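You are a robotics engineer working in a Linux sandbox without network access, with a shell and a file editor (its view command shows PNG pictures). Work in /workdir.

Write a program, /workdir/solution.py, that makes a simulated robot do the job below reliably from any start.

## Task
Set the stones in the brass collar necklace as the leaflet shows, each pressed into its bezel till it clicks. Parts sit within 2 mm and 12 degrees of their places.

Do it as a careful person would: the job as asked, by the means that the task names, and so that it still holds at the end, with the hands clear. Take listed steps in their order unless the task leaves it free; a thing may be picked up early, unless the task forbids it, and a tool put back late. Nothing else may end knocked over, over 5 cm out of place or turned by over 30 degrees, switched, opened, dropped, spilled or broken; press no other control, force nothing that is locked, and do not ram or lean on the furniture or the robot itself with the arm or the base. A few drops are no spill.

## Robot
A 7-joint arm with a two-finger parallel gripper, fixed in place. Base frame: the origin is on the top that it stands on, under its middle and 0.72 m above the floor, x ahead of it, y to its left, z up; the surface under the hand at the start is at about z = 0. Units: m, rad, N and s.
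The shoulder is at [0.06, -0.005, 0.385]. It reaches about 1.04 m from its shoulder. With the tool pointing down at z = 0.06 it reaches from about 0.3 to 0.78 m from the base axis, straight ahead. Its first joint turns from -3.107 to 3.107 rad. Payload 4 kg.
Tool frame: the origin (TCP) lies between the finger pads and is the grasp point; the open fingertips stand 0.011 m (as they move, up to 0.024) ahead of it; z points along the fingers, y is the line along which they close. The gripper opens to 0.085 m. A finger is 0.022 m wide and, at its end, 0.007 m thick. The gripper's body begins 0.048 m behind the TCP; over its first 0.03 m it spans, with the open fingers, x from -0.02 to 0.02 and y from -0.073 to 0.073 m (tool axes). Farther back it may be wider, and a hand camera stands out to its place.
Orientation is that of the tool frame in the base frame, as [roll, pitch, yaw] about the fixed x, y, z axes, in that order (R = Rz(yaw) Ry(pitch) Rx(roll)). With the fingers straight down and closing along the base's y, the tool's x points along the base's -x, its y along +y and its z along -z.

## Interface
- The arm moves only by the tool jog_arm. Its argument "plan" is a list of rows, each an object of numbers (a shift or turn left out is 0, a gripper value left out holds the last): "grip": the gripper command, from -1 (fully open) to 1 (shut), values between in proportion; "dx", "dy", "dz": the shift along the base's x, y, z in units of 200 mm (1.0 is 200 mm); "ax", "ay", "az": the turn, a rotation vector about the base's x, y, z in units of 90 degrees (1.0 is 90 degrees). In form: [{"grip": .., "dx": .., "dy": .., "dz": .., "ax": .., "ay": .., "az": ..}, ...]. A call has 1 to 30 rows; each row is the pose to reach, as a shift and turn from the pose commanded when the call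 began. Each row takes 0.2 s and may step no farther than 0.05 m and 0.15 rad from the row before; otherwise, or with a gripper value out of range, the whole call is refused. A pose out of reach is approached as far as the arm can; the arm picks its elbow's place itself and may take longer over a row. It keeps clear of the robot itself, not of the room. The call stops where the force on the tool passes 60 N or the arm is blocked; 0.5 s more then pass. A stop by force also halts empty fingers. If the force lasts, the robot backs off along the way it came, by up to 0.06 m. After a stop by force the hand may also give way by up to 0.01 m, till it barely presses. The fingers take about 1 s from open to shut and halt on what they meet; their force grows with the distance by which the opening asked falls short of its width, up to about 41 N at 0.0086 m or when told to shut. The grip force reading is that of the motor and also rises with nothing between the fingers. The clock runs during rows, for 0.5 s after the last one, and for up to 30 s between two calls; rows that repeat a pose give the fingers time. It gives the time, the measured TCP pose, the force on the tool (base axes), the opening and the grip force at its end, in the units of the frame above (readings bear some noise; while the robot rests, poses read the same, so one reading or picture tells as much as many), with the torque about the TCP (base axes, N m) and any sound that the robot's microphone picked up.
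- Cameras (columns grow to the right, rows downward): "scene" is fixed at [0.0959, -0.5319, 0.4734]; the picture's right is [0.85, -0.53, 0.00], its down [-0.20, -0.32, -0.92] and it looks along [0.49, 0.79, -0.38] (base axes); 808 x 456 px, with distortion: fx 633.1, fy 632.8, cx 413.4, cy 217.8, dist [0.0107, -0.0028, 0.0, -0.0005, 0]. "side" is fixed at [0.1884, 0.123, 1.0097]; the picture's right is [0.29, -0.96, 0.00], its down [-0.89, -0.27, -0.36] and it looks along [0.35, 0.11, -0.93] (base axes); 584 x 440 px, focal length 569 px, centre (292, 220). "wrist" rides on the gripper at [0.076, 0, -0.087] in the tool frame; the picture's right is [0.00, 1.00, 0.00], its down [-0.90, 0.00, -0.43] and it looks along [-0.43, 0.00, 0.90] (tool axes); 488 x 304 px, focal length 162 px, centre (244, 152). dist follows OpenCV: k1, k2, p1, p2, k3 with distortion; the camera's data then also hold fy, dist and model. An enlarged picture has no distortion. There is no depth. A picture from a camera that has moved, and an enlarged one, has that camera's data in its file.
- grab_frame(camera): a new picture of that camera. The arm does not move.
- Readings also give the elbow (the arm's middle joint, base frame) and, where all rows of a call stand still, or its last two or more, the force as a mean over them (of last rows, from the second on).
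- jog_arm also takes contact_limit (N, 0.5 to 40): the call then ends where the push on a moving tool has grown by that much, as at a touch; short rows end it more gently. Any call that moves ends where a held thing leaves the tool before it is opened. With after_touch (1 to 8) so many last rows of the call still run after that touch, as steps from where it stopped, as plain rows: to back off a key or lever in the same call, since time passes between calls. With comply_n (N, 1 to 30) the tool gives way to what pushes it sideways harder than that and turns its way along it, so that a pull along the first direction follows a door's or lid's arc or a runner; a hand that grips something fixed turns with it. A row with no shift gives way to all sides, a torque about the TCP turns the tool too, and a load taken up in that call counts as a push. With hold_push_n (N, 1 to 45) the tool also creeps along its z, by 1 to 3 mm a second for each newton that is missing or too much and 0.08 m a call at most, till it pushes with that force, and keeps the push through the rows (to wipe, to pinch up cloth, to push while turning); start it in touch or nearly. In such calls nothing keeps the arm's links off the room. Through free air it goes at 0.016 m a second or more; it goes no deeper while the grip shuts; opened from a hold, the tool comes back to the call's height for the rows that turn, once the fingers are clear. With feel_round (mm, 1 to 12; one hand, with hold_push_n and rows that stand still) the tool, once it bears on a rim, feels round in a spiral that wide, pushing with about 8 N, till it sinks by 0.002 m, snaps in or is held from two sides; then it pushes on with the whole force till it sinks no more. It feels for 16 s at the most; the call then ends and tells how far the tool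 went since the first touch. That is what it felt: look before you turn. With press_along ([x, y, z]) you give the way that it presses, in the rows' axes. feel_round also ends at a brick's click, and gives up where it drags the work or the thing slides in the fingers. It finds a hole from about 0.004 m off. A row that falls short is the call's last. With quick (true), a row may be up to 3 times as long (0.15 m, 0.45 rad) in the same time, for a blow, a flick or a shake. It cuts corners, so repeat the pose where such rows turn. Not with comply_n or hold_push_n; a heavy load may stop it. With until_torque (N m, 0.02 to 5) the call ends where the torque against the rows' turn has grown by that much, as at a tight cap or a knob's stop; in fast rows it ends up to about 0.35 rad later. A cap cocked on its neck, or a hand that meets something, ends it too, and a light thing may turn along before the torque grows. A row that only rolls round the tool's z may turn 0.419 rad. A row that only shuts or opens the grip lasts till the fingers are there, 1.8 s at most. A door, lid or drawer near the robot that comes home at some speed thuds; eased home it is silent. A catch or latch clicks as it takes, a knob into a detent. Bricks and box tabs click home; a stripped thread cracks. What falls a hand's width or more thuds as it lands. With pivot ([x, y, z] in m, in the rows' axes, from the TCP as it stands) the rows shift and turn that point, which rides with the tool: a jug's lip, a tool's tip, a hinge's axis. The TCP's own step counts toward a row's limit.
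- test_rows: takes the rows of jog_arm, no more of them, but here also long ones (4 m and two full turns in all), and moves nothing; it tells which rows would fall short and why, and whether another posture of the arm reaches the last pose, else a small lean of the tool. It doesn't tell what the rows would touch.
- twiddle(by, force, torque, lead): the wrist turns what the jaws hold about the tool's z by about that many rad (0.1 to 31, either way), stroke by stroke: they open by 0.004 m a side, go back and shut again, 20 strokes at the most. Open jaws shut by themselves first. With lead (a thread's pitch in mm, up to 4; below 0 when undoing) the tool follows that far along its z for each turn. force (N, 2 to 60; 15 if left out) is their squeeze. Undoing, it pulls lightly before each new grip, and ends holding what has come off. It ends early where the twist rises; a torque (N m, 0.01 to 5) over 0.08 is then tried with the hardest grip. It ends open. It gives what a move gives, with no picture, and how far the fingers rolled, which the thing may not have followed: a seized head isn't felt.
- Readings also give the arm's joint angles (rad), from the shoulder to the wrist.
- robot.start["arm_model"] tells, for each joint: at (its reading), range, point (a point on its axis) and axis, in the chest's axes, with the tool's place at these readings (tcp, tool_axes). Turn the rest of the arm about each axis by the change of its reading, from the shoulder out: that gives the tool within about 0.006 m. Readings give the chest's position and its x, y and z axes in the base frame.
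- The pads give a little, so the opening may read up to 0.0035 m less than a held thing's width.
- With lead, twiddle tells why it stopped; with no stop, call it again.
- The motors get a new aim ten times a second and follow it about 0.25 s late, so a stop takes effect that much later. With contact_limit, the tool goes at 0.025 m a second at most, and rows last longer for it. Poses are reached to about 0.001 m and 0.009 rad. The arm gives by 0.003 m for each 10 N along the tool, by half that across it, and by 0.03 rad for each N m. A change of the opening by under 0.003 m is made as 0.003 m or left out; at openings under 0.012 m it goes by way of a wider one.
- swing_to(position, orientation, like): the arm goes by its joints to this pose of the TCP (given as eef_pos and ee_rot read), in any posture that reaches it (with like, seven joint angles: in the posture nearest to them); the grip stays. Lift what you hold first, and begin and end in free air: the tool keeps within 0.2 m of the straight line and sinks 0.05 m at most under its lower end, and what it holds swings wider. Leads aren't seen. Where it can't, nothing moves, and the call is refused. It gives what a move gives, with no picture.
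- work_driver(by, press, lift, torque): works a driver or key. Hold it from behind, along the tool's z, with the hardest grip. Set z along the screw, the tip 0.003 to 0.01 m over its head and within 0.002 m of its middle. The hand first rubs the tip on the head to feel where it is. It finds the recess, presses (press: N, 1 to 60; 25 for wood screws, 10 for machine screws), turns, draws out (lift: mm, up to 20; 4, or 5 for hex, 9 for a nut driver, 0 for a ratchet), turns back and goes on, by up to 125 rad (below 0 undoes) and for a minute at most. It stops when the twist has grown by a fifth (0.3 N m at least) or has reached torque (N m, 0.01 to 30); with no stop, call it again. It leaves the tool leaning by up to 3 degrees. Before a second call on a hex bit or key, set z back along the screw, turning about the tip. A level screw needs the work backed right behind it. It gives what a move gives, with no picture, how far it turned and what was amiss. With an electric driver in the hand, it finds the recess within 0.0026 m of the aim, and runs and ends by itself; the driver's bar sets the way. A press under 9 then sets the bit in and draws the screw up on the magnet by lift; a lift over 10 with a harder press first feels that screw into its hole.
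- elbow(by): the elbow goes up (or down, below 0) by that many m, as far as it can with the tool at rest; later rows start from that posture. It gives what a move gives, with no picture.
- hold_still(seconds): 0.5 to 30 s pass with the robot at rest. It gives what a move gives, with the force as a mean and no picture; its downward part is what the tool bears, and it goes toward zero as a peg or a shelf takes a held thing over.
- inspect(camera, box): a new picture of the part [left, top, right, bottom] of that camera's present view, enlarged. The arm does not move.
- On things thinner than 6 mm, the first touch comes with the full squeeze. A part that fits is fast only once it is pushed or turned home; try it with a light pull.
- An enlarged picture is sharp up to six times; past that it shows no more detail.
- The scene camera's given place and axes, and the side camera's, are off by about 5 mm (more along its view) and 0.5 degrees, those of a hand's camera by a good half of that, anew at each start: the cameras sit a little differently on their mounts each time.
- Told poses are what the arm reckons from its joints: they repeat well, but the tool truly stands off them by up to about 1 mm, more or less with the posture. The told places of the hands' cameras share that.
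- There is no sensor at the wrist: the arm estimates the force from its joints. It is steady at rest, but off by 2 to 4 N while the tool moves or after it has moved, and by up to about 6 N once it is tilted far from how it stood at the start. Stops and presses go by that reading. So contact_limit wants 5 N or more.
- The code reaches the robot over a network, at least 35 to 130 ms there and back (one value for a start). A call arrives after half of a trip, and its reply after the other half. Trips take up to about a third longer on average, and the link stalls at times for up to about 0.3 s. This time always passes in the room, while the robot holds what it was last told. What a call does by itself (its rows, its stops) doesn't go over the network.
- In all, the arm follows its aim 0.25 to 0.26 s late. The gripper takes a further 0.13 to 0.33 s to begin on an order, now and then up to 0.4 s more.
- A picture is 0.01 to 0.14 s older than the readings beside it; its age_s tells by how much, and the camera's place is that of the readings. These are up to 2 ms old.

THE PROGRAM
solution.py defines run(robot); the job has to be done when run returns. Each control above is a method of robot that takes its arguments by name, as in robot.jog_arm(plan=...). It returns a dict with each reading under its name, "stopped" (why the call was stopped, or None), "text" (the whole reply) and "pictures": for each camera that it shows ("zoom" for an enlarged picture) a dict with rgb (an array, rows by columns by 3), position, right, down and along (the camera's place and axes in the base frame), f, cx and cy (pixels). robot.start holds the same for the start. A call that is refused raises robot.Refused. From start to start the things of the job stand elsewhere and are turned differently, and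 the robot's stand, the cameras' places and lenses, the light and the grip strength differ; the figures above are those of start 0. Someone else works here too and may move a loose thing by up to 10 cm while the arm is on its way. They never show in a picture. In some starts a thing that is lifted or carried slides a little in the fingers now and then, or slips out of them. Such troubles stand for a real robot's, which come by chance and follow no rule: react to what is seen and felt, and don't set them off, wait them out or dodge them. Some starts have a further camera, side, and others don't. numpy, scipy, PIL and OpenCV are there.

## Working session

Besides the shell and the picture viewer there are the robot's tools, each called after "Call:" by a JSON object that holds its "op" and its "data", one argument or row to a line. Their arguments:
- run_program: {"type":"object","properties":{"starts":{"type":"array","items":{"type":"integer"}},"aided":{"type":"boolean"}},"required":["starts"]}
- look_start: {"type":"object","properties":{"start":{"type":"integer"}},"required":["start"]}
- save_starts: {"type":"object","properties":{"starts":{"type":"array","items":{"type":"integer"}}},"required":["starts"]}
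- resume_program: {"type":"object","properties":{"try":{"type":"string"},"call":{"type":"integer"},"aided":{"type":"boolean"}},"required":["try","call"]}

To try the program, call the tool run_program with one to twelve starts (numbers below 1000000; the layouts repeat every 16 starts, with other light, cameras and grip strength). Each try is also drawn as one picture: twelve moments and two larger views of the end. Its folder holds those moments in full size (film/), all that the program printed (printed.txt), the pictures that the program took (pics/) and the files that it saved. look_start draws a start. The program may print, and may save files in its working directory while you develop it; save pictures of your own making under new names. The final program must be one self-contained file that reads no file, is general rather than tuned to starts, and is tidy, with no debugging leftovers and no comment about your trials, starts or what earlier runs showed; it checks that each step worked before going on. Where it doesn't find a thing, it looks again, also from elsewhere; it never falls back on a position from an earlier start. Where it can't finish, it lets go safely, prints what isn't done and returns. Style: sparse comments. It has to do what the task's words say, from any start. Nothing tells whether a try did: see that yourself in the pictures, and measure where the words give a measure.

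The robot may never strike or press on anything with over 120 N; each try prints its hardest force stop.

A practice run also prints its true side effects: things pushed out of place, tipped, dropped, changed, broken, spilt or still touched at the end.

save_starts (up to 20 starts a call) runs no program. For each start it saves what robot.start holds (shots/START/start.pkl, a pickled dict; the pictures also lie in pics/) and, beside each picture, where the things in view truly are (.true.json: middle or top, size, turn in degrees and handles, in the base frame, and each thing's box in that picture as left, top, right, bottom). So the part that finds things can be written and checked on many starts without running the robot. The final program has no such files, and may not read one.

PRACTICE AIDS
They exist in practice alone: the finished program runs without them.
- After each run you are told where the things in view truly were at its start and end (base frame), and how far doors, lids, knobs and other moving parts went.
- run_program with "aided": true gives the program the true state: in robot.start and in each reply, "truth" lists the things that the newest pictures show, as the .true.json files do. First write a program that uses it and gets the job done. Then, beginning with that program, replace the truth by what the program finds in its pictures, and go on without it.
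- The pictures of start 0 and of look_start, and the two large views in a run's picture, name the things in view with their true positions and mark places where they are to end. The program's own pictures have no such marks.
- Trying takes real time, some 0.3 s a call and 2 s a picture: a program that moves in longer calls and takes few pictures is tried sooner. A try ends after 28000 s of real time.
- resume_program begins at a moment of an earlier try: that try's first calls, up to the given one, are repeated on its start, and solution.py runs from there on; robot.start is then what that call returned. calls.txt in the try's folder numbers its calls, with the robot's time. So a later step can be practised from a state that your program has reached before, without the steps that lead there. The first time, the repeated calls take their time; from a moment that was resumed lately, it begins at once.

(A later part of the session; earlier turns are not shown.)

```bash
cd /workdir; ls -R runs; head -c 6000 runs/002_start10/printed.txt
```

```text
runs:
002_start10
003_start9

runs/002_start10:
calls.txt
film
film.png
pics
printed.txt
solution.py

runs/002_start10/film:
00_0s.png
01_0s.png
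02_0s.png
03_0s.png
04_0s.png
05_0s.png
06_1s.png
07_1s.png
08_1s.png
09_1s.png
10_1s.png
11_1s.png

runs/002_start10/pics:
000_scene.json
000_scene.png
000_side.json
000_side.png
000_wrist.json
000_wrist.png
001_zoom.json
001_zoom.png
002_zoom.json
002_zoom.png
003_zoom.json
003_zoom.png
004_zoom.json
004_zoom.png
005_zoom.json
005_zoom.png
006_zoom.json
006_zoom.png
007_zoom.json
007_zoom.png
008_zoom.json
008_zoom.png

runs/003_start9:
pics

runs/003_start9/pics:
000_scene.json
000_scene.png
000_side.json
000_side.png
000_wrist.json
000_wrist.png
[{'name': 'red round stone', 'centre': [0.581, 0.309, 0.034], 'size': [0.014, 0.014, 0.012], 'yaw': -135.0, 'tilt': 0, 'foot_top_z': [0.028, 0.04]}, {'name': 'white round stone', 'centre': [0.418, 0.061, 0.034], 'size': [0.014, 0.014, 0.012], 'yaw': -135.0, 'tilt': 0, 'foot_top_z': [0.028, 0.04]}, {'name': 'red round stone', 'centre': [0.337, 0.065, 0.034], 'size': [0.014, 0.014, 0.012], 'yaw': -135.0, 'tilt': 0, 'foot_top_z': [0.028, 0.04]}, {'name': 'white round stone', 'centre': [0.704, 0.263, 0.034], 'size': [0.014, 0.014, 0.012], 'yaw': -135.0, 'tilt': 0, 'foot_top_z': [0.028, 0.04]}, {'name': 'red round stone', 'centre': [0.662, 0.305, 0.034], 'size': [0.014, 0.014, 0.012], 'yaw': -135.0, 'tilt': 0, 'foot_top_z': [0.028, 0.04]}, {'name': 'white round stone', 'centre': [0.658, 0.387, 0.034], 'size': [0.014, 0.014, 0.012], 'yaw': -135.0, 'tilt': 0, 'foot_top_z': [0.028, 0.04]}, {'name': 'red round stone', 'centre': [0.421, -0.02, 0.034], 'size': [0.014, 0.014, 0.012], 'yaw': -135.0, 'tilt': 0, 'foot_top_z': [0.028, 0.04]}, {'name': 'teal oval stone', 'centre': [0.298, 0.026, 0.034], 'size': [0.018, 0.024, 0.012], 'yaw': -135.0, 'tilt': 0, 'foot_top_z': [0.028, 0.04]}, {'name': 'blue square stone', 'centre': [0.379, 0.023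, 0.034], 'size': [0.016, 0.016, 0.012], 'yaw': -135.0, 'tilt': 0, 'foot_top_z': [0.028, 0.04]}, {'name': 'teal oval stone', 'centre': [0.619, 0.348, 0.034], 'size': [0.018, 0.024, 0.012], 'yaw': -135.0, 'tilt': 0, 'foot_top_z': [0.028, 0.04]}, {'name': 'blue square stone', 'centre': [0.743, 0.302, 0.034], 'size': [0.016, 0.016, 0.012], 'yaw': -135.0, 'tilt': 0, 'foot_top_z': [0.028, 0.04]}, {'name': 'teal oval stone', 'centre': [0.701, 0.344, 0.034], 'size': [0.018, 0.024, 0.012], 'yaw': -135.0, 'tilt': 0, 'foot_top_z': [0.028, 0.04]}, {'name': 'orange drop stone', 'centre': [0.375, 0.104, 0.034], 'size': [0.018, 0.026, 0.012], 'yaw': -135.0, 'tilt': 0, 'foot_top_z': [0.028, 0.04]}, {'name': 'green drop stone', 'centre': [0.623, 0.266, 0.034], 'size': [0.018, 0.026, 0.012], 'yaw': -135.0, 'tilt': 0, 'foot_top_z': [0.028, 0.04]}, {'name': 'orange drop stone', 'centre': [0.34, -0.016, 0.034], 'size': [0.018, 0.026, 0.012], 'yaw': -135.0, 'tilt': 0, 'foot_top_z': [0.028, 0.04]}, {'name': 'brass collar', 'centre': [0.551, 0.133, 0.027], 'size': [0.175, 0.234, 0.008], 'yaw': -135.0, 'tilt': 0, 'foot_top_z': [0.023, 0.031]}]
1.90 times; it has an f, cx and cy of its own {'position': array([0.5395, 0.8991, 0.5811]), 'right': array([-0.9993,  0.0365,  0.    ]), 'down': array([ 0.0189,  0.5186, -0.8548]), 'along': array([-0.0312, -0.8542, -0.519 ]), 'f': 1196.1, 'cx': 684.5, 'cy': 223.4, 'age_s': 0.027, 'rgb': (455, 808, 3)}
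3.80 times; it has an f, cx and cy of its own {'position': array([0.5395, 0.8991, 0.5811]), 'right': array([-0.9993,  0.0365,  0.    ]), 'down': array([ 0.0189,  0.5186, -0.8548]), 'along': array([-0.0312, -0.8542, -0.519 ]), 'f': 2395.5, 'cx': 1345.3, 'cy': 409.0, 'age_s': 0.03, 'rgb': (455, 808, 3)}
3.80 times; it has an f, cx and cy of its own {'position': array([0.5395, 0.8991, 0.5811]), 'right': array([-0.9993,  0.0365,  0.    ]), 'down': array([ 0.0189,  0.5186, -0.8548]), 'along': array([-0.0312, -0.8542, -0.519 ]), 'f': 2393.9, 'cx': 1004.5, 'cy': 446.9, 'age_s': 0.024, 'rgb': (455, 808, 3)}
3.79 times; it has an f, cx and cy of its own {'position': array([0.5395, 0.8991, 0.5811]), 'right': array([-0.9993,  0.0365,  0.    ]), 'down': array([ 0.0189,  0.5186, -0.8548]), 'along': array([-0.0312, -0.8542, -0.519 ]), 'f': 2392.2, 'cx': 701.2, 'cy': 446.9, 'age_s': 0.027, 'rgb': (455, 808, 3)}
3.80 times; it has an f, cx and cy of its own {'position': array([0.5395, 0.8991, 0.5811]), 'right': array([-0.9993,  0.0365,  0.    ]), 'down': array([ 0.0189,  0.5186, -0.8548]), 'along': array([-0.0312, -0.8542, -0.519 ]), 'f': 2393.9, 'cx': 1231.4, 'cy': 29.4, 'age_s': 0.053, 'rgb': (455, 808, 3)}
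3.79 times; it has an f, cx and cy of its own {'position': array([0.5395, 0.8991, 0.5811]), 'right': array([-0.9993,  0.0365,  0.    ]), 'down': array([ 0.0189,  0.5186, -0.8548]), 'along': array([-0.0312, -0.8542, -0.519 ]), 'f': 2392.2, 'cx': 890.5, 'cy': 105.2, 'age_s': 0.023, 'rgb': (455, 808, 3)}
3.79 times; it has an f, cx and cy of its own {'position': array([0.5395, 0.8991, 0.5811]), 'right': array([-0.9993,  0.0365,  0.    ]), 'down': array([ 0.0189,  0.5186, -0.8548]), 'along': array([-0.0312, -0.8542, -0.519 ]), 'f': 2390.5, 'cx': 625.1, 'cy': 181.3, 'age_s': 0.027, 'rgb': (455, 808, 3)}
3.79 times; it has an f, cx and cy of its own {'position': array([0.5395, 0.8991, 0.5811]), 'right': array([-0.9993,  0.0365,  0.    ]), 'down': array([ 0.0189,  0.5186, -0.8548]), 'along': array([-0.0312, -0.8542, -0.519 ]), 'f': 2392.2, 'cx': 492.4, 'cy': -84.3, 'age_s': 0.03, 'rgb': (455, 808, 3)}
```

View /workdir/runs/002_start10/film.png

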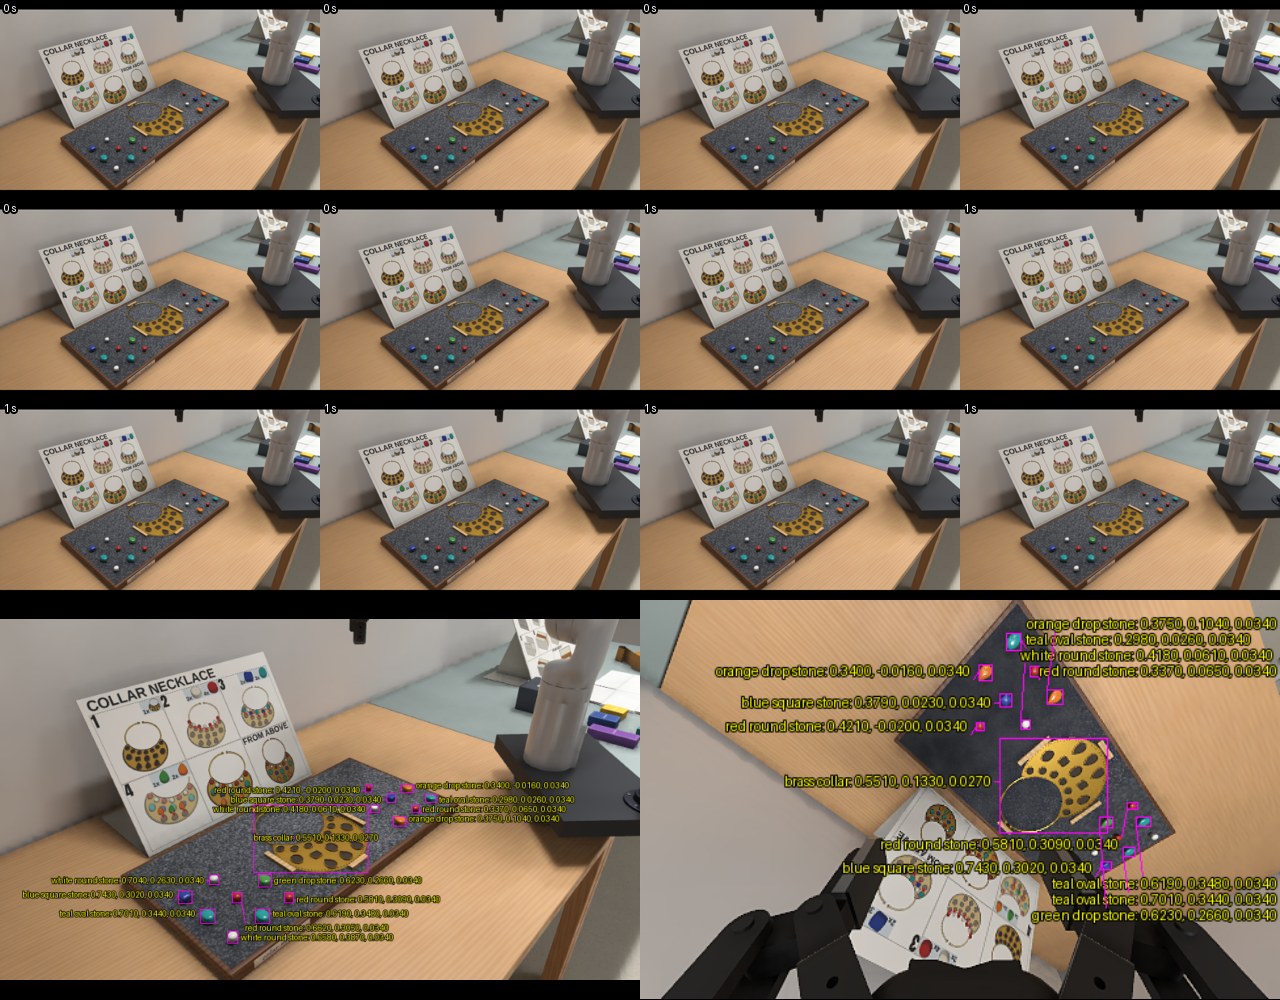

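```bash
cd /workdir; python3 -c "
import cv2,numpy as np
I=[cv2.imread(f'runs/002_start10/pics/00{i}_zoom.png') for i in range(1,9)]
cv2.imwrite('tmp/a.png',np.vstack([np.hstack(I[0:2]),np.hstack(I[2:4])]))
cv2.imwrite('tmp/b.png',np.vstack([np.hstack(I[4:6]),np.hstack(I[6:8])]))
"
```

```text
(no output)
```

View /workdir/tmp/a.png

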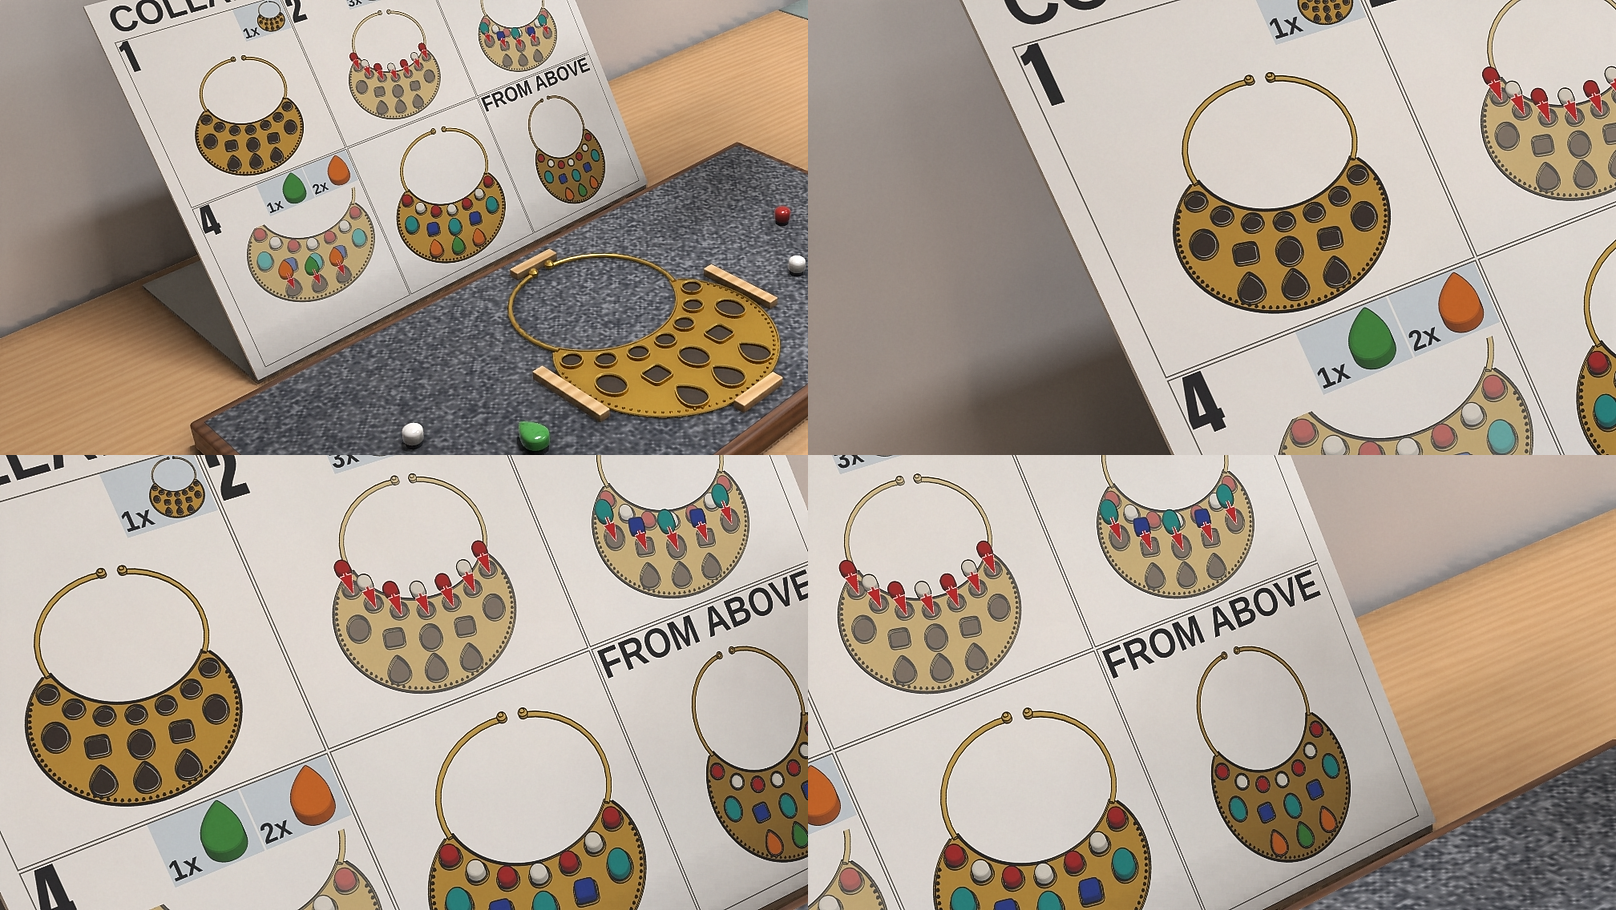

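View /workdir/tmp/b.png

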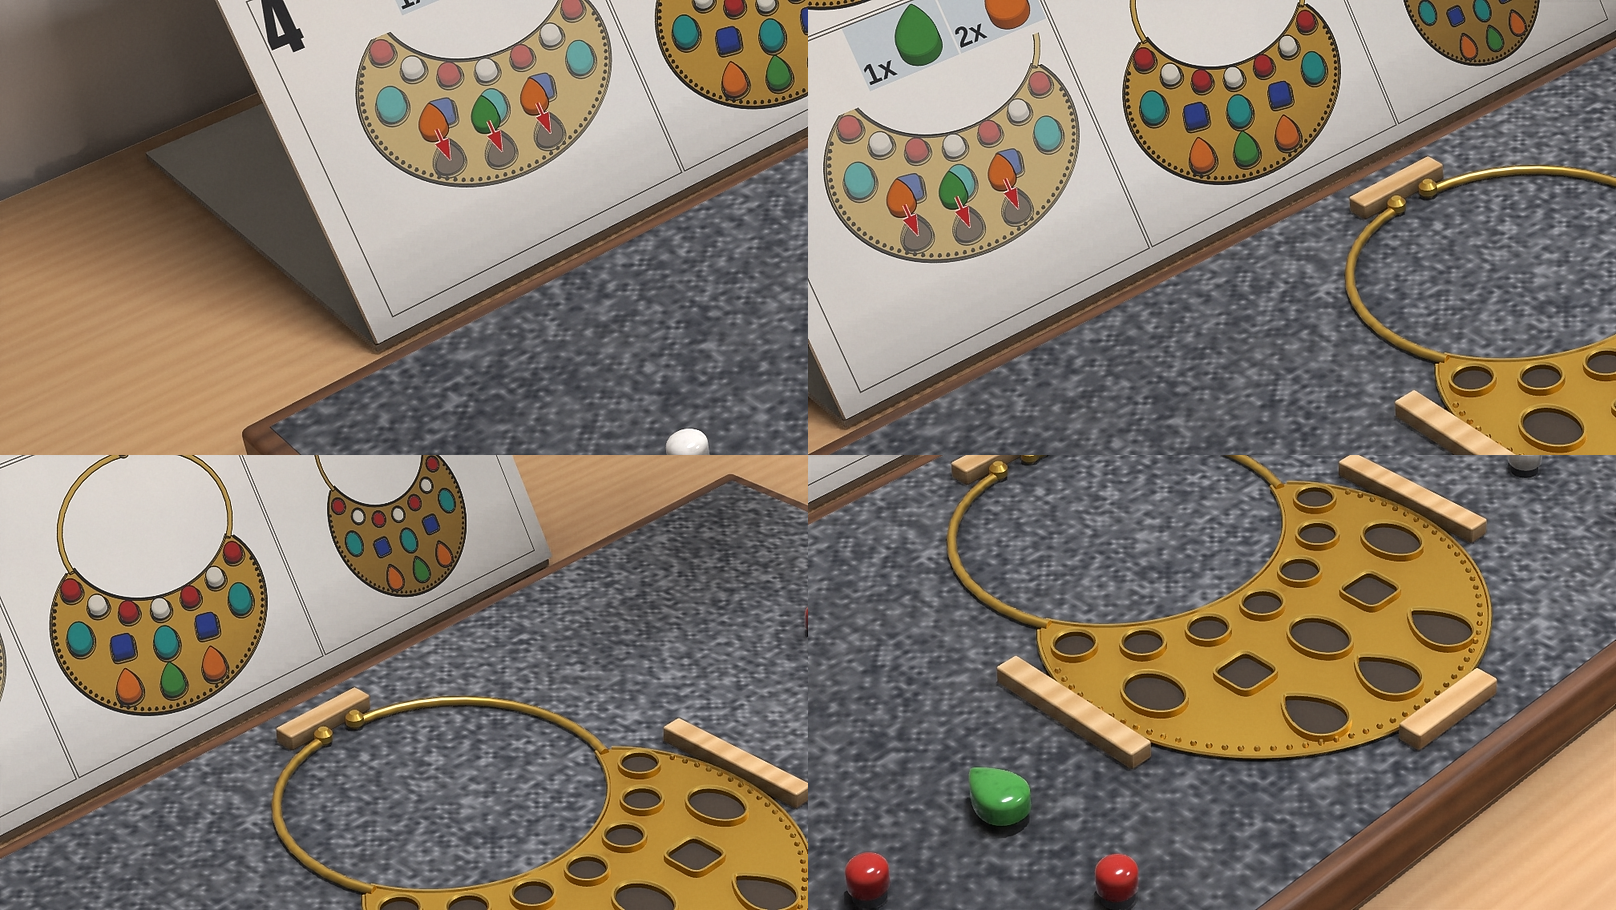

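```bash
cd /workdir; cat > tmp/tr.py <<'E'
import json, numpy as np, glob
for s in range(16):
    th={}
    for f in glob.glob(f'shots/{s}/pics/*.true.json'):
        for t in json.load(open(f))['things']:
            th[(t['name'],tuple(t['centre']))]=t
    st=[t for t in th.values() if 'stone' in t['name']]
    ot=[(t['name'],t['centre'],t['yaw']) for t in th.values() if 'stone' not in t['name']]
    g=[t for t in st if 'green' in t['name']][0]
    a=np.radians(g['yaw']); R=np.array([[np.cos(a),np.sin(a)],[-np.sin(a),np.cos(a)]])
    r=[np.hypot(*t['centre'][:2]) for t in st]
    print(s,'n',len(st),'yaws',sorted(set(t['yaw'] for t in st)),'z',set(t['centre'][2] for t in st),'green',g['centre'],ot,'r',round(min(r),3),round(max(r),3))
    print('    ',' '.join(t['name'][0]+'%d,%d'%tuple(np.round(R@(np.array(t['centre'][:2])-g['centre'][:2])*1000)) for t in sorted(st,key=lambda t:t['name'])))
E
python3 tmp/tr.py
```

```text
0 n 15 yaws [-135.0] z {0.034} green [0.623, 0.266, 0.034] [('collar necklace leaflet', [0.734, -0.063, 0.133], -134.0)] r 0.299 0.802
     b344,-1 b-110,59 g0,0 o290,-61 o400,-1 r-1,-60 r344,-60 r-55,0 r345,59 t400,-60 t-55,-61 t-110,0 w290,0 w-55,59 w-110,-61
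1 n 15 yaws [-135.0] z {0.034} green [0.588, 0.231, 0.034] [('brass collar', [0.516, 0.098, 0.027], -135.0)] r 0.262 0.757
     b345,0 b-110,59 g0,0 o290,-61 o400,0 r0,-61 r345,-61 r-54,-1 r345,59 t400,-61 t-55,-61 t-110,-1 w290,0 w-55,59 w-110,-60
2 n 15 yaws [-135.0] z {0.034} green [0.623, 0.337, 0.034] [('brass collar', [0.551, 0.204, 0.027], -135.0)] r 0.313 0.831
     b345,0 b-110,60 g0,0 o289,-60 o400,0 r-1,-60 r344,-60 r-55,0 r345,59 t400,-60 t-55,-59 t-110,0 w290,0 w-55,59 w-110,-60
3 n 15 yaws [-90.0] z {0.034} green [0.202, 0.529, 0.034] [('collar necklace leaflet', [0.522, 0.384, 0.133], -90.0)] r 0.192 0.691
     b345,0 b-110,60 g0,0 o290,-60 o400,0 r0,-60 r345,-60 r-55,0 r345,60 t400,-60 t-55,-60 t-110,0 w290,0 w-55,60 w-110,-60
4 n 15 yaws [-135.0] z {0.034} green [0.623, 0.266, 0.034] [('brass collar', [0.551, 0.133, 0.027], -135.0)] r 0.299 0.802
     b344,-1 b-110,59 g0,0 o290,-61 o400,-1 r-1,-60 r344,-60 r-55,0 r345,59 t400,-60 t-55,-61 t-110,0 w290,0 w-55,59 w-110,-61
5 n 15 yaws [-135.0] z {0.034} green [0.517, 0.302, 0.034] [('brass collar', [0.445, 0.169, 0.027], -135.0)] r 0.201 0.721
     b345,0 b-110,60 g0,0 o291,-60 o400,0 r0,-59 r345,-59 r-55,0 r346,60 t400,-59 t-54,-60 t-110,0 w290,0 w-54,60 w-110,-60
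6 n 15 yaws [-135.0] z {0.034} green [0.552, 0.196, 0.034] [('brass collar', [0.48, 0.063, 0.027], -135.0)] r 0.231 0.712
     b345,0 b-110,61 g0,0 o290,-59 o400,0 r0,-59 r345,-59 r-55,0 r345,61 t400,-59 t-55,-59 t-110,0 w290,0 w-55,61 w-110,-59
7 n 15 yaws [-135.0] z {0.034} green [0.588, 0.302, 0.034] [('collar necklace leaflet', [0.733, 0.0, 0.133], -136.0)] r 0.269 0.784
     b345,0 b-110,60 g0,0 o291,-60 o400,0 r1,-60 r346,-60 r-54,-1 r345,59 t400,-61 t-54,-60 t-110,-1 w290,0 w-54,60 w-110,-60
8 n 15 yaws [-90.0] z {0.034} green [0.202, 0.529, 0.034] [('brass collar', [0.245, 0.384, 0.027], -90.0)] r 0.192 0.691
     b345,0 b-110,60 g0,0 o290,-60 o400,0 r0,-60 r345,-60 r-55,0 r345,60 t400,-60 t-55,-60 t-110,0 w290,0 w-55,60 w-110,-60
9 n 15 yaws [-135.0] z {0.034} green [0.588, 0.302, 0.034] [('collar necklace leaflet', [0.702, -0.028, 0.133], -136.0)] r 0.269 0.784
     b345,0 b-110,60 g0,0 o291,-60 o400,0 r1,-60 r346,-60 r-55,0 r346,60 t401,-60 t-54,-60 t-110,-1 w290,0 w-54,60 w-110,-60
10 n 15 yaws [-135.0] z {0.034} green [0.623, 0.266, 0.034] [('brass collar', [0.551, 0.133, 0.027], -135.0)] r 0.299 0.802
     b344,-1 b-110,59 g0,0 o290,-61 o400,-1 r-1,-60 r344,-60 r-55,0 r345,59 t400,-60 t-55,-61 t-110,0 w290,0 w-55,59 w-110,-61
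11 n 15 yaws [-135.0] z {0.034} green [0.623, 0.266, 0.034] [('brass collar', [0.551, 0.133, 0.027], -135.0)] r 0.299 0.802
     b344,-1 b-110,59 g0,0 o290,-61 o400,-1 r-1,-60 r344,-60 r-55,0 r345,59 t400,-60 t-55,-61 t-110,0 w290,0 w-55,59 w-110,-61
12 n 15 yaws [-135.0] z {0.034} green [0.552, 0.266, 0.034] [('collar necklace leaflet', [0.663, -0.064, 0.133], -136.0)] r 0.228 0.738
     b344,-1 b-111,60 g0,0 o289,-60 o400,-1 r-1,-60 r344,-60 r-55,0 r344,60 t400,-60 t-56,-60 t-110,0 w290,0 w-56,60 w-111,-60
13 n 15 yaws [-135.0] z {0.034} green [0.623, 0.267, 0.034] [('brass collar', [0.551, 0.134, 0.027], -135.0)] r 0.299 0.802
     b345,0 b-110,60 g0,0 o291,-60 o400,0 r0,-59 r345,-59 r-54,1 r346,60 t400,-59 t-54,-60 t-110,1 w290,0 w-54,60 w-110,-60
14 n 15 yaws [-135.0] z {0.034} green [0.588, 0.302, 0.034] [('collar necklace leaflet', [0.711, -0.027, 0.133], -135.0)] r 0.269 0.784
     b345,0 b-110,60 g0,0 o291,-60 o400,0 r1,-60 r346,-60 r-54,-1 r345,59 t400,-61 t-54,-60 t-110,-1 w290,0 w-54,60 w-110,-60
15 n 15 yaws [-135.0] z {0.034} green [0.588, 0.302, 0.034] [('brass collar', [0.516, 0.169, 0.027], -135.0)] r 0.269 0.784
     b345,0 b-110,60 g0,0 o291,-60 o400,0 r1,-60 r346,-60 r-55,0 r346,60 t401,-60 t-54,-60 t-110,-1 w290,0 w-54,60 w-110,-60
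```

```bash
cd /workdir; cat > solution.py <<'E'
import numpy as np, os, time, pickle
from scipy.spatial.transform import Rotation as Rot
def pose(r): return np.array(r['eef_pos']), Rot.from_euler('xyz', r['ee_rot']).as_matrix()
def down(yaw, lean=0):
    return (Rot.from_euler('z',yaw)*Rot.from_matrix(np.diag([-1.,1,-1]))*Rot.from_euler('y',lean)).as_matrix()
class A:
    def __init__(s,robot): s.robot=robot; s.r=robot.start; s.grip=-1
    def move(s,p,R,grip=None,step=0.04,**kw):
        p0,R0=pose(s.r); d=np.array(p)-p0; w=Rot.from_matrix(R@R0.T).as_rotvec()
        n=int(max(1,np.ceil(np.linalg.norm(d)/step),np.ceil(np.linalg.norm(w)/0.14)))
        if grip is not None: s.grip=grip
        rows=[dict(grip=s.grip,**dict(zip(['dx','dy','dz','ax','ay','az'],map(float,np.r_[d/0.2,w/(np.pi/2)]*k/n)))) for k in range(1,n+1)]
        s.r=s.robot.jog_arm(plan=rows,**kw); return s.r
def run(robot):
    print(os.getcwd(), os.listdir('.'), os.path.exists('/workdir/tmp'))
    a=A(robot)
    c=np.array([0.52,0.165,0.])
    p,R=pose(a.r)
    r=a.move([p[0],p[1],0.36],R); print(r['text']); print(r.keys(), r['pictures'].keys())
    R=down(-np.pi/4)
    for z in (0.36,0.2,0.12):
        t=time.time(); r=a.move(c+[0,0,z],R); print(r['text'],time.time()-t)
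        r=a.move(c+[0,0,z],R); print(r['eef_pos'],r['ee_rot'])
    t=time.time(); r=robot.grab_frame(camera='wrist'); print(r['text'],r.keys(),time.time()-t)
    r=robot.inspect(camera='wrist',box=[150,50,340,200]); print(r['text'],r.keys(),time.time()-t)
    r=robot.inspect(camera='wrist',box=[200,100,290,156]); print(r['text'])
    r=a.move([0.62,0.27,0.12],R)
    r=a.move([0.62,0.27,0.07],R)
    r=robot.inspect(camera='wrist',box=[200,130,290,186]); print(r['text'])
    r=robot.inspect(camera='scene',box=[230,300,370,380]); print(r['text'])
    for g in (0,0.3,0.5,0.6,0.7,0.8,1):
        r=a.move([0.62,0.27,0.07],R,grip=g); r=a.move([0.62,0.27,0.07],R,grip=g); print(g,r['gripper_width'],r['grasp_force'],r['clock'])
        r=robot.inspect(camera='wrist',box=[154,130,334,242])
    print(robot.test_rows(plan=[dict(dx=0.5,dy=0.3,dz=-0.1)]))
E
```

```text
(no output)
```

Call:
{"op": "run_program", "data": {
  "starts": [4]
}}

```text
start 4: the program ran to its end; ended at 29 s after 36 calls; force stops 0; side effects: none; picture: runs/004_start4/film.png
truly, at the start (base frame, m): red round stone middle [0.581, 0.309, 0.034], turned -135.0 degrees; white round stone middle [0.418, 0.061, 0.034], turned -135.0 degrees; red round stone middle [0.337, 0.065, 0.034], turned -135.0 degrees; white round stone middle [0.704, 0.263, 0.034], turned -135.0 degrees; red round stone middle [0.662, 0.305, 0.034], turned -135.0 degrees; white round stone middle [0.658, 0.387, 0.034], turned -135.0 degrees; red round stone middle [0.421, -0.02, 0.034], turned -135.0 degrees; teal oval stone middle [0.298, 0.026, 0.034], turned -135.0 degrees; blue square stone middle [0.379, 0.023, 0.034], turned -135.0 degrees; teal oval stone middle [0.619, 0.348, 0.034], turned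 -135.0 degrees; blue square stone middle [0.743, 0.302, 0.034], turned -135.0 degrees; teal oval stone middle [0.701, 0.344, 0.034], turned -135.0 degrees; orange drop stone middle [0.375, 0.104, 0.034], turned -135.0 degrees; green drop stone middle [0.623, 0.266, 0.034], turned -135.0 degrees; orange drop stone middle [0.34, -0.016, 0.034], turned -135.0 degrees; brass collar middle [0.551, 0.133, 0.027], turned -135.0 degrees
truly, at the end (base frame, m): red round stone middle [0.581, 0.309, 0.034], turned -135.0 degrees; white round stone middle [0.418, 0.061, 0.034], turned -135.0 degrees; red round stone middle [0.337, 0.065, 0.034], turned -135.0 degrees; white round stone middle [0.704, 0.263, 0.034], turned -135.0 degrees; red round stone middle [0.662, 0.305, 0.034], turned -135.0 degrees; white round stone middle [0.658, 0.387, 0.034], turned -135.0 degrees; red round stone middle [0.421, -0.02, 0.034], turned -135.0 degrees; teal oval stone middle [0.298, 0.026, 0.034], turned -135.0 degrees; blue square stone middle [0.379, 0.023, 0.034], turned -135.0 degrees; teal oval stone middle [0.619, 0.348, 0.034], turned -135.0 degrees; blue square stone middle [0.743, 0.302, 0.034], turned -135.0 degrees; teal oval stone middle [0.701, 0.344, 0.034], turned -135.0 degrees; orange drop stone middle [0.375, 0.104, 0.034], turned -135.0 degrees; green drop stone middle [0.623, 0.266, 0.034], turned -135.0 degrees; orange drop stone middle [0.34, -0.016, 0.034], turned -135.0 degrees; brass collar middle [0.551, 0.133, 0.027], turned -135.0 degrees
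, 0.7309]
joints allow a turn about the tool's z of: [6.283, -0.873]
chest position: [-0.0002, 0.0001, 0.385]
chest axes: [[1.0, 0.0, 0.0], [0.0, 1.0, 0.0], [0.0, 0.0, 1.0]]
dict_keys(['stopped', 'text', 'clock', 'eef_pos', 'ee_rot', 'force', 'wrist_torque', 'gripper_width', 'grasp_force', 'joint angles', 'elbow', "joints allow a turn about the tool's z of", 'chest position', 'chest axes', 'pictures']) dict_keys([])
clock: 3.2
eef_pos: [0.5202, 0.165, 0.3607]
ee_rot: [-3.136, 0.0, 2.353]
force: [-0.3, 0.1, -1.4]
wrist_torque: [-0.06, -0.06, -0.05]
gripper_width: 0.085
grasp_force: 0.2
joint angles: [-0.072, 0.565, -0.71, 1.377, 0.368, 1.337, 1.707]
elbow: [0.2809, -0.0229, 0.7419]
joints allow a turn about the tool's z of: [5.934, -1.92]
chest position: [-0.0002, 0.0001, 0.385]
chest axes: [[1.0, 0.0, 0.0], [0.0, 1.0, 0.0], [0.0, 0.0, 1.0]] 0.3643975257873535
[0.5201, 0.1648, 0.3596] [3.135, 0.0, 2.357]
clock: 5.6
eef_pos: [0.5192, 0.1654, 0.1995]
ee_rot: [3.14, -0.002, 2.355]
force: [0.0, 1.1, 0.7]
wrist_torque: [-0.21, -0.03, 0.13]
gripper_width: 0.085
grasp_force: 0.1
joint angles: [-0.03, 0.744, -0.607, 1.641, 0.504, 0.918, 1.59]
elbow: [0.342, -0.015, 0.697]
joints allow a turn about the tool's z of: [5.934, -1.92]
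chest position: [-0.0002, 0.0001, 0.385]
chest axes: [[1.0, 0.0, 0.0], [0.0, 1.0, 0.0], [0.0, 0.0, 1.0]] 0.3224785327911377
[0.5203, 0.1647, 0.2] [-3.138, 0.003, 2.356]
clock: 7.6
eef_pos: [0.5197, 0.1657, 0.12]
ee_rot: [3.142, -0.004, 2.356]
force: [0.4, -1.7, 0.0]
wrist_torque: [0.31, 0.09, 0.06]
gripper_width: 0.085
grasp_force: 0.0
joint angles: [0.019, 0.873, -0.524, 1.686, 0.593, 0.747, 1.52]
elbow: [0.3799, 0.0, 0.658]
joints allow a turn about the tool's z of: [5.934, -1.92]
chest position: [-0.0002, 0.0001, 0.385]
chest axes: [[1.0, 0.0, 0.0], [0.0, 1.0, 0.0], [0.0, 0.0, 1.0]] 0.26102590560913086
[0.5209, 0.1642, 0.1201] [3.14, -0.003, 2.355]
taken dict_keys(['stopped', 'text', 'taken', 'pictures']) 0.2509725093841553
2.03 times; it has an f, cx and cy of its own dict_keys(['stopped', 'text', '2.03 times; it has an f, cx and cy of its own', 'pictures']) 0.4645218849182129
5.42 times; it has an f, cx and cy of its own
5.42 times; it has an f, cx and cy of its own
5.69 times; it has an f, cx and cy of its own
0 0.0429 0.1 15.4
0.3 0.03 0.1 17.7
0.5 0.0207 0.0 20.0
0.6 0.0168 0.0 22.3
0.7 0.0129 0.1 24.5
0.8 0.0082 0.1 26.8
1 0.0 20.4 29.1
{'stopped': None, 'text': 'every row is in reach', 'every row is in reach': '', 'pictures': {}}
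```

```bash
cd /workdir; head -5 runs/004_start4/printed.txt; ls runs/004_start4/pics | grep png | tr '\n' ' '; head -8 runs/004_start4/calls.txt | cut -c1-250; cat > tmp/grid.py <<'E'
import cv2,sys,numpy as np
def grid(files,cols,w,out):
    I=[]
    for f in files:
        im=cv2.imread(f) if isinstance(f,str) else f
        im=cv2.resize(im,(w,int(round(im.shape[0]*w/im.shape[1]))),interpolation=cv2.INTER_AREA if w<im.shape[1] else cv2.INTER_CUBIC)
        if isinstance(f,str): cv2.putText(im,f.split('/')[-1][:-4],(3,14),0,0.45,(0,255,255),1)
        I.append(im)
    h=max(i.shape[0] for i in I)
    I=[np.pad(i,((0,h-i.shape[0]),(0,0),(0,0))) for i in I]
    while len(I)%cols: I.append(np.zeros_like(I[0]))
    cv2.imwrite(out,np.vstack([np.hstack(I[i:i+cols]) for i in range(0,len(I),cols)]))
if __name__=='__main__':
    grid(sys.argv[4:],int(sys.argv[2]),int(sys.argv[3]),sys.argv[1])
E
P=runs/004_start4/pics; python3 tmp/grid.py tmp/a.png 2 800 $P/001*.png $P/002*.png $P/003*.png $P/004*.png $P/005*.png $P/008*.png
```

```text
/workdir/runs/004_start4 ['.link', 'solution.py', 'printed.txt', 'pics'] True
clock: 1.3
eef_pos: [0.5398, 0.0621, 0.3598]
ee_rot: [3.142, 0.002, -3.141]
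force: [-0.3, 0.6, -0.5]
000_scene.png 000_side.png 000_wrist.png 009_wrist.png 010_zoom.png 011_zoom.png 015_zoom.png 016_zoom.png 019_zoom.png 023_zoom.png 026_zoom.png 030_zoom.png 033_zoom.png 036_zoom.png 040_zoom.png 1 1.3 s jog_arm
2 3.2 s jog_arm
3 4.0 s jog_arm
4 5.6 s jog_arm
5 6.4 s jog_arm
6 7.6 s jog_arm
7 8.4 s jog_arm
8 8.6 s grab_frame[ WARN:0@0.019] global loadsave.cpp:275 findDecoder imread_('runs/004_start4/pics/001*.png'): can't open/read file: check file path/integrity
Traceback (most recent call last):
  File "/workdir/tmp/grid.py", line 14, in <module>
    grid(sys.argv[4:],int(sys.argv[2]),int(sys.argv[3]),sys.argv[1])
    ~~~~^^^^^^^^^^^^^^^^^^^^^^^^^^^^^^^^^^^^^^^^^^^^^^^^^^^^^^^^^^^^
  File "/workdir/tmp/grid.py", line 6, in grid
    im=cv2.resize(im,(w,int(round(im.shape[0]*w/im.shape[1]))),interpolation=cv2.INTER_AREA if w<im.shape[1] else cv2.INTER_CUBIC)
                                  ^^^^^^^^
AttributeError: 'NoneType' object has no attribute 'shape'
```

View /workdir/tmp/a.png

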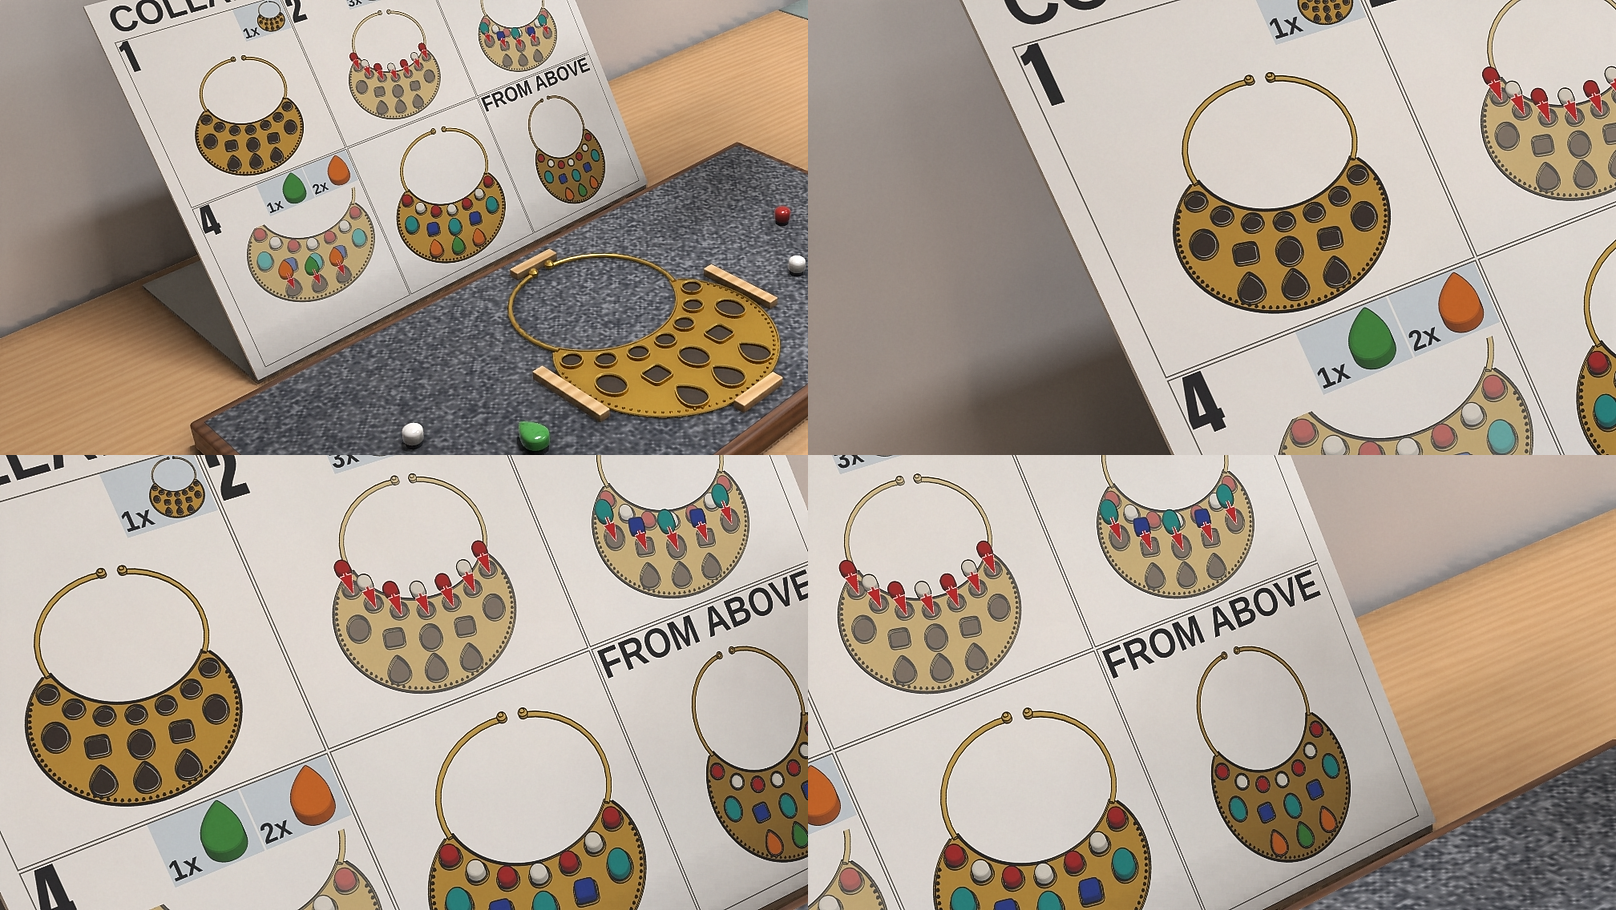

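```bash
cd /workdir; P=runs/004_start4/pics; python3 tmp/grid.py tmp/c.png 3 600 $P/009*.png $P/010*.png $P/011*.png $P/015*.png $P/016*.png $P/026*.png $P/033*.png $P/040*.png
```

```text
(no output)
```

View /workdir/tmp/c.png

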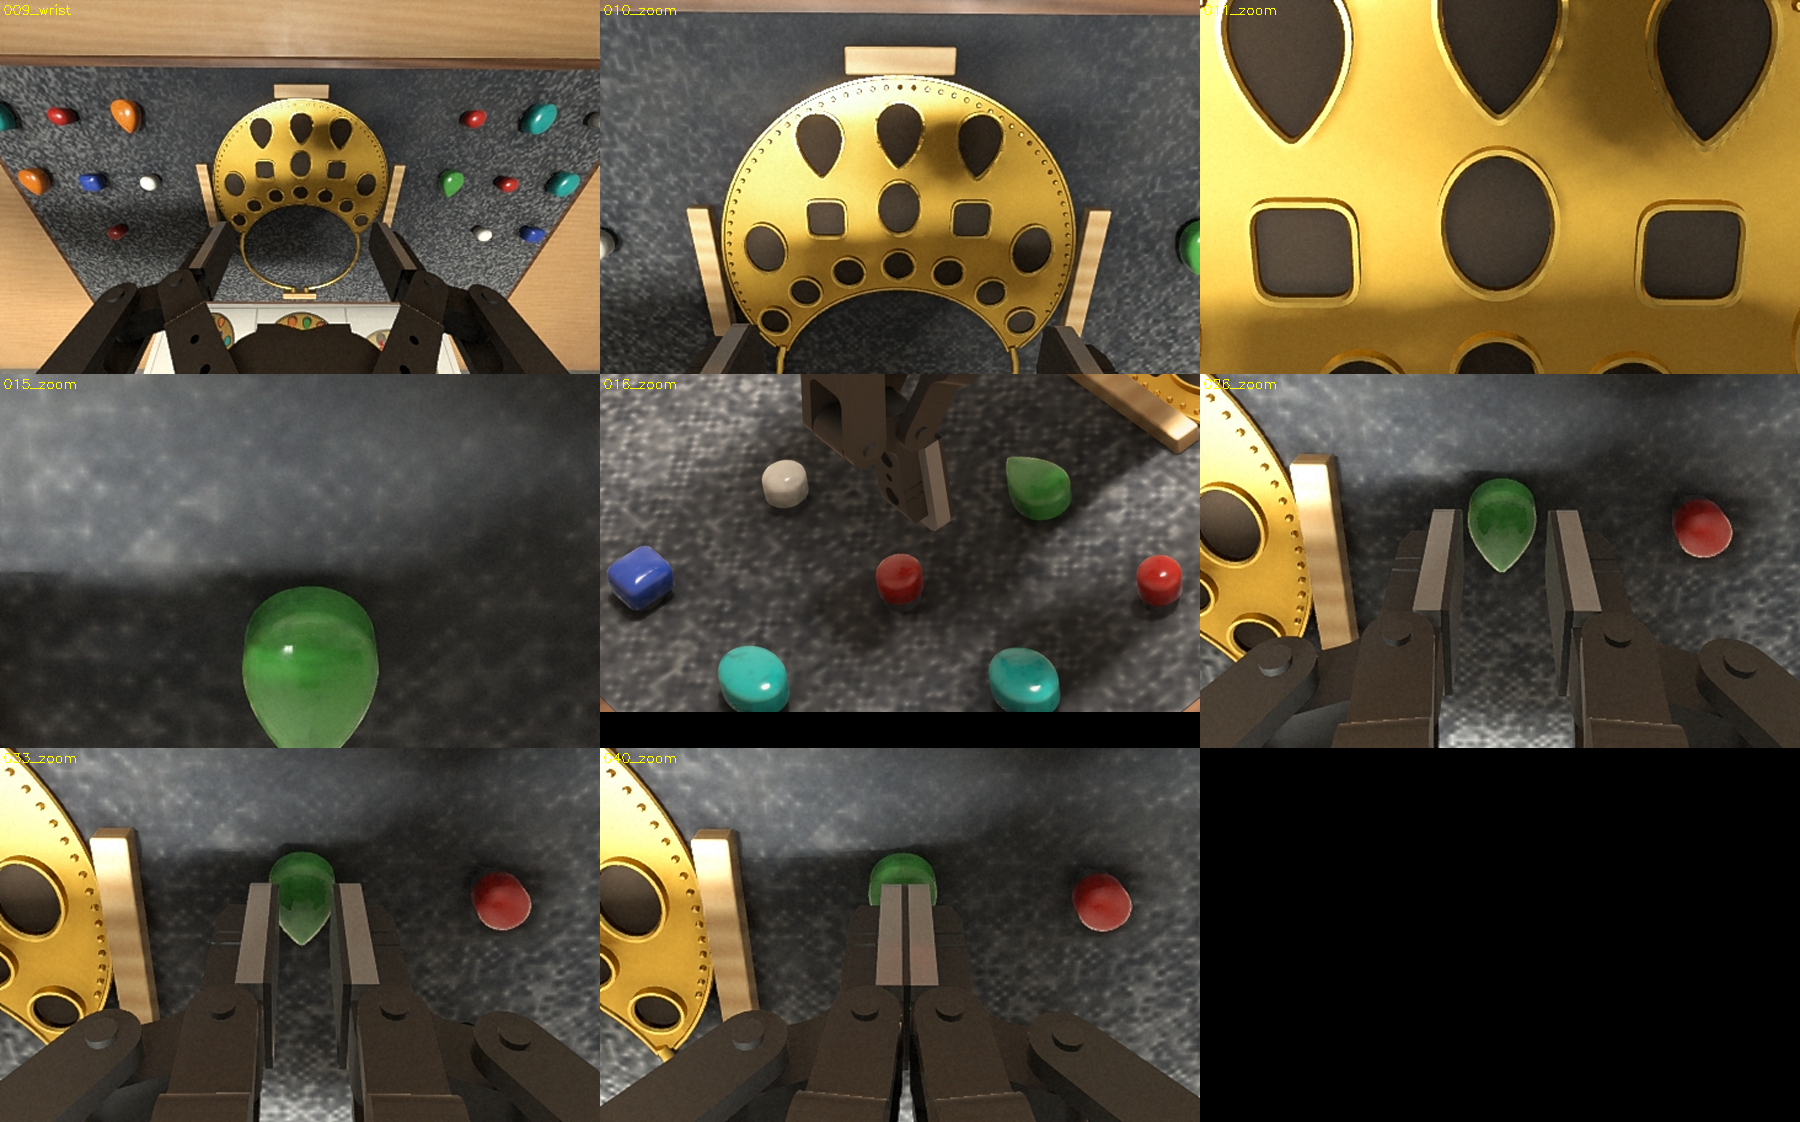

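```bash
cd /workdir; cat > dev0.py <<'E'
import numpy as np, os, time, pickle
from scipy.spatial.transform import Rotation as Rot
def pose(r): return np.array(r['eef_pos']), Rot.from_euler('xyz', r['ee_rot']).as_matrix()
def down(yaw, lean=0):
    return (Rot.from_euler('z',yaw)*Rot.from_matrix(np.diag([-1.,1,-1]))*Rot.from_euler('y',lean)).as_matrix()
class A:
    def __init__(s,robot):
        s.robot=robot; s.r=robot.start; s.grip=-1; s.p,s.R=pose(s.r); s.log=[]
    def move(s,p,R=None,grip=None,step=0.04,hold=0,**kw):
        if R is None: R=s.R
        p0,R0=s.p,s.R; d=np.array(p)-p0; w=Rot.from_matrix(R@R0.T).as_rotvec()
        n=int(max(1,np.ceil(np.linalg.norm(d)/step),np.ceil(np.linalg.norm(w)/0.14)))
        if grip is not None: s.grip=grip
        rows=[dict(grip=s.grip,**dict(zip(['dx','dy','dz','ax','ay','az'],map(float,np.r_[d/0.2,w/(np.pi/2)]*k/n)))) for k in range(1,n+1)]
        rows+=[rows[-1]]*hold
        s.r=s.robot.jog_arm(plan=rows,**kw); s.p,s.R=np.array(p,float),R
        if s.r['stopped']: s.p,s.R=pose(s.r)
        return s.r
    def err(s):
        p,R=pose(s.r); return np.round((p-s.p)*1000,1), np.round(Rot.from_matrix(R@s.R.T).as_rotvec()*1000,0)
    def zoom(s,box,tag,camera='wrist'):
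        r=s.robot.inspect(camera=camera,box=box); z=r['pictures']['zoom']; s.log.append((tag,z,{k:v for k,v in s.r.items() if k!='pictures'})); return z
    def save(s): pickle.dump(s.log,open('log.pkl','wb'))
    def brief(s):
        r=s.r; return ' '.join(f'{k}={r.get(k)}' for k in ('clock','eef_pos','force','gripper_width','grasp_force','stopped'))+' | '+' / '.join(l for l in r['text'].split('\n') if not l.startswith(('clock','eef','ee_rot','force','wrist_t','gripper_w','grasp_f','joint','elbow','chest')))
E
cat > solution.py <<'E'
import sys; sys.path.insert(0,'/workdir')
from dev0 import *
def run(robot):
    a=A(robot)
    c=np.array([0.525,0.159,0.])
    y0=-np.pi/4
    for yaw in (0,-0.8,-1.57,-2.4,-3.14,-1.57, 0.7):
      for z,lean in ((0.12,0),(0.09,-0.35)):
        R=down(y0+yaw,lean)
        cam=R@np.array([0.076,0,-0.087]); al=R@np.array([-0.43,0,0.9])
        p=c+[0,0,0.027]-al*(z+0.05)/abs(al[2])*0.95-cam
        a.move(p,R,hold=1); print(a.err(), np.round(p,3), a.r['joint angles'])
        a.zoom([244-120,152-75,244+120,152+75],'collar')
    R=down(y0); a.move([0.55,0.33,0.15],R)
    R=down(y0,0.8)
    a.move([0.55,0.34,0.085],R,hold=1); print(a.err())
    robot.grab_frame(camera='wrist')
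    a.zoom([190,160,290,220],'low')
    a.zoom([200,100,290,160],'low')
    a.zoom([60,100,200,200],'low')
    a.save()
E
```

```text
(no output)
```

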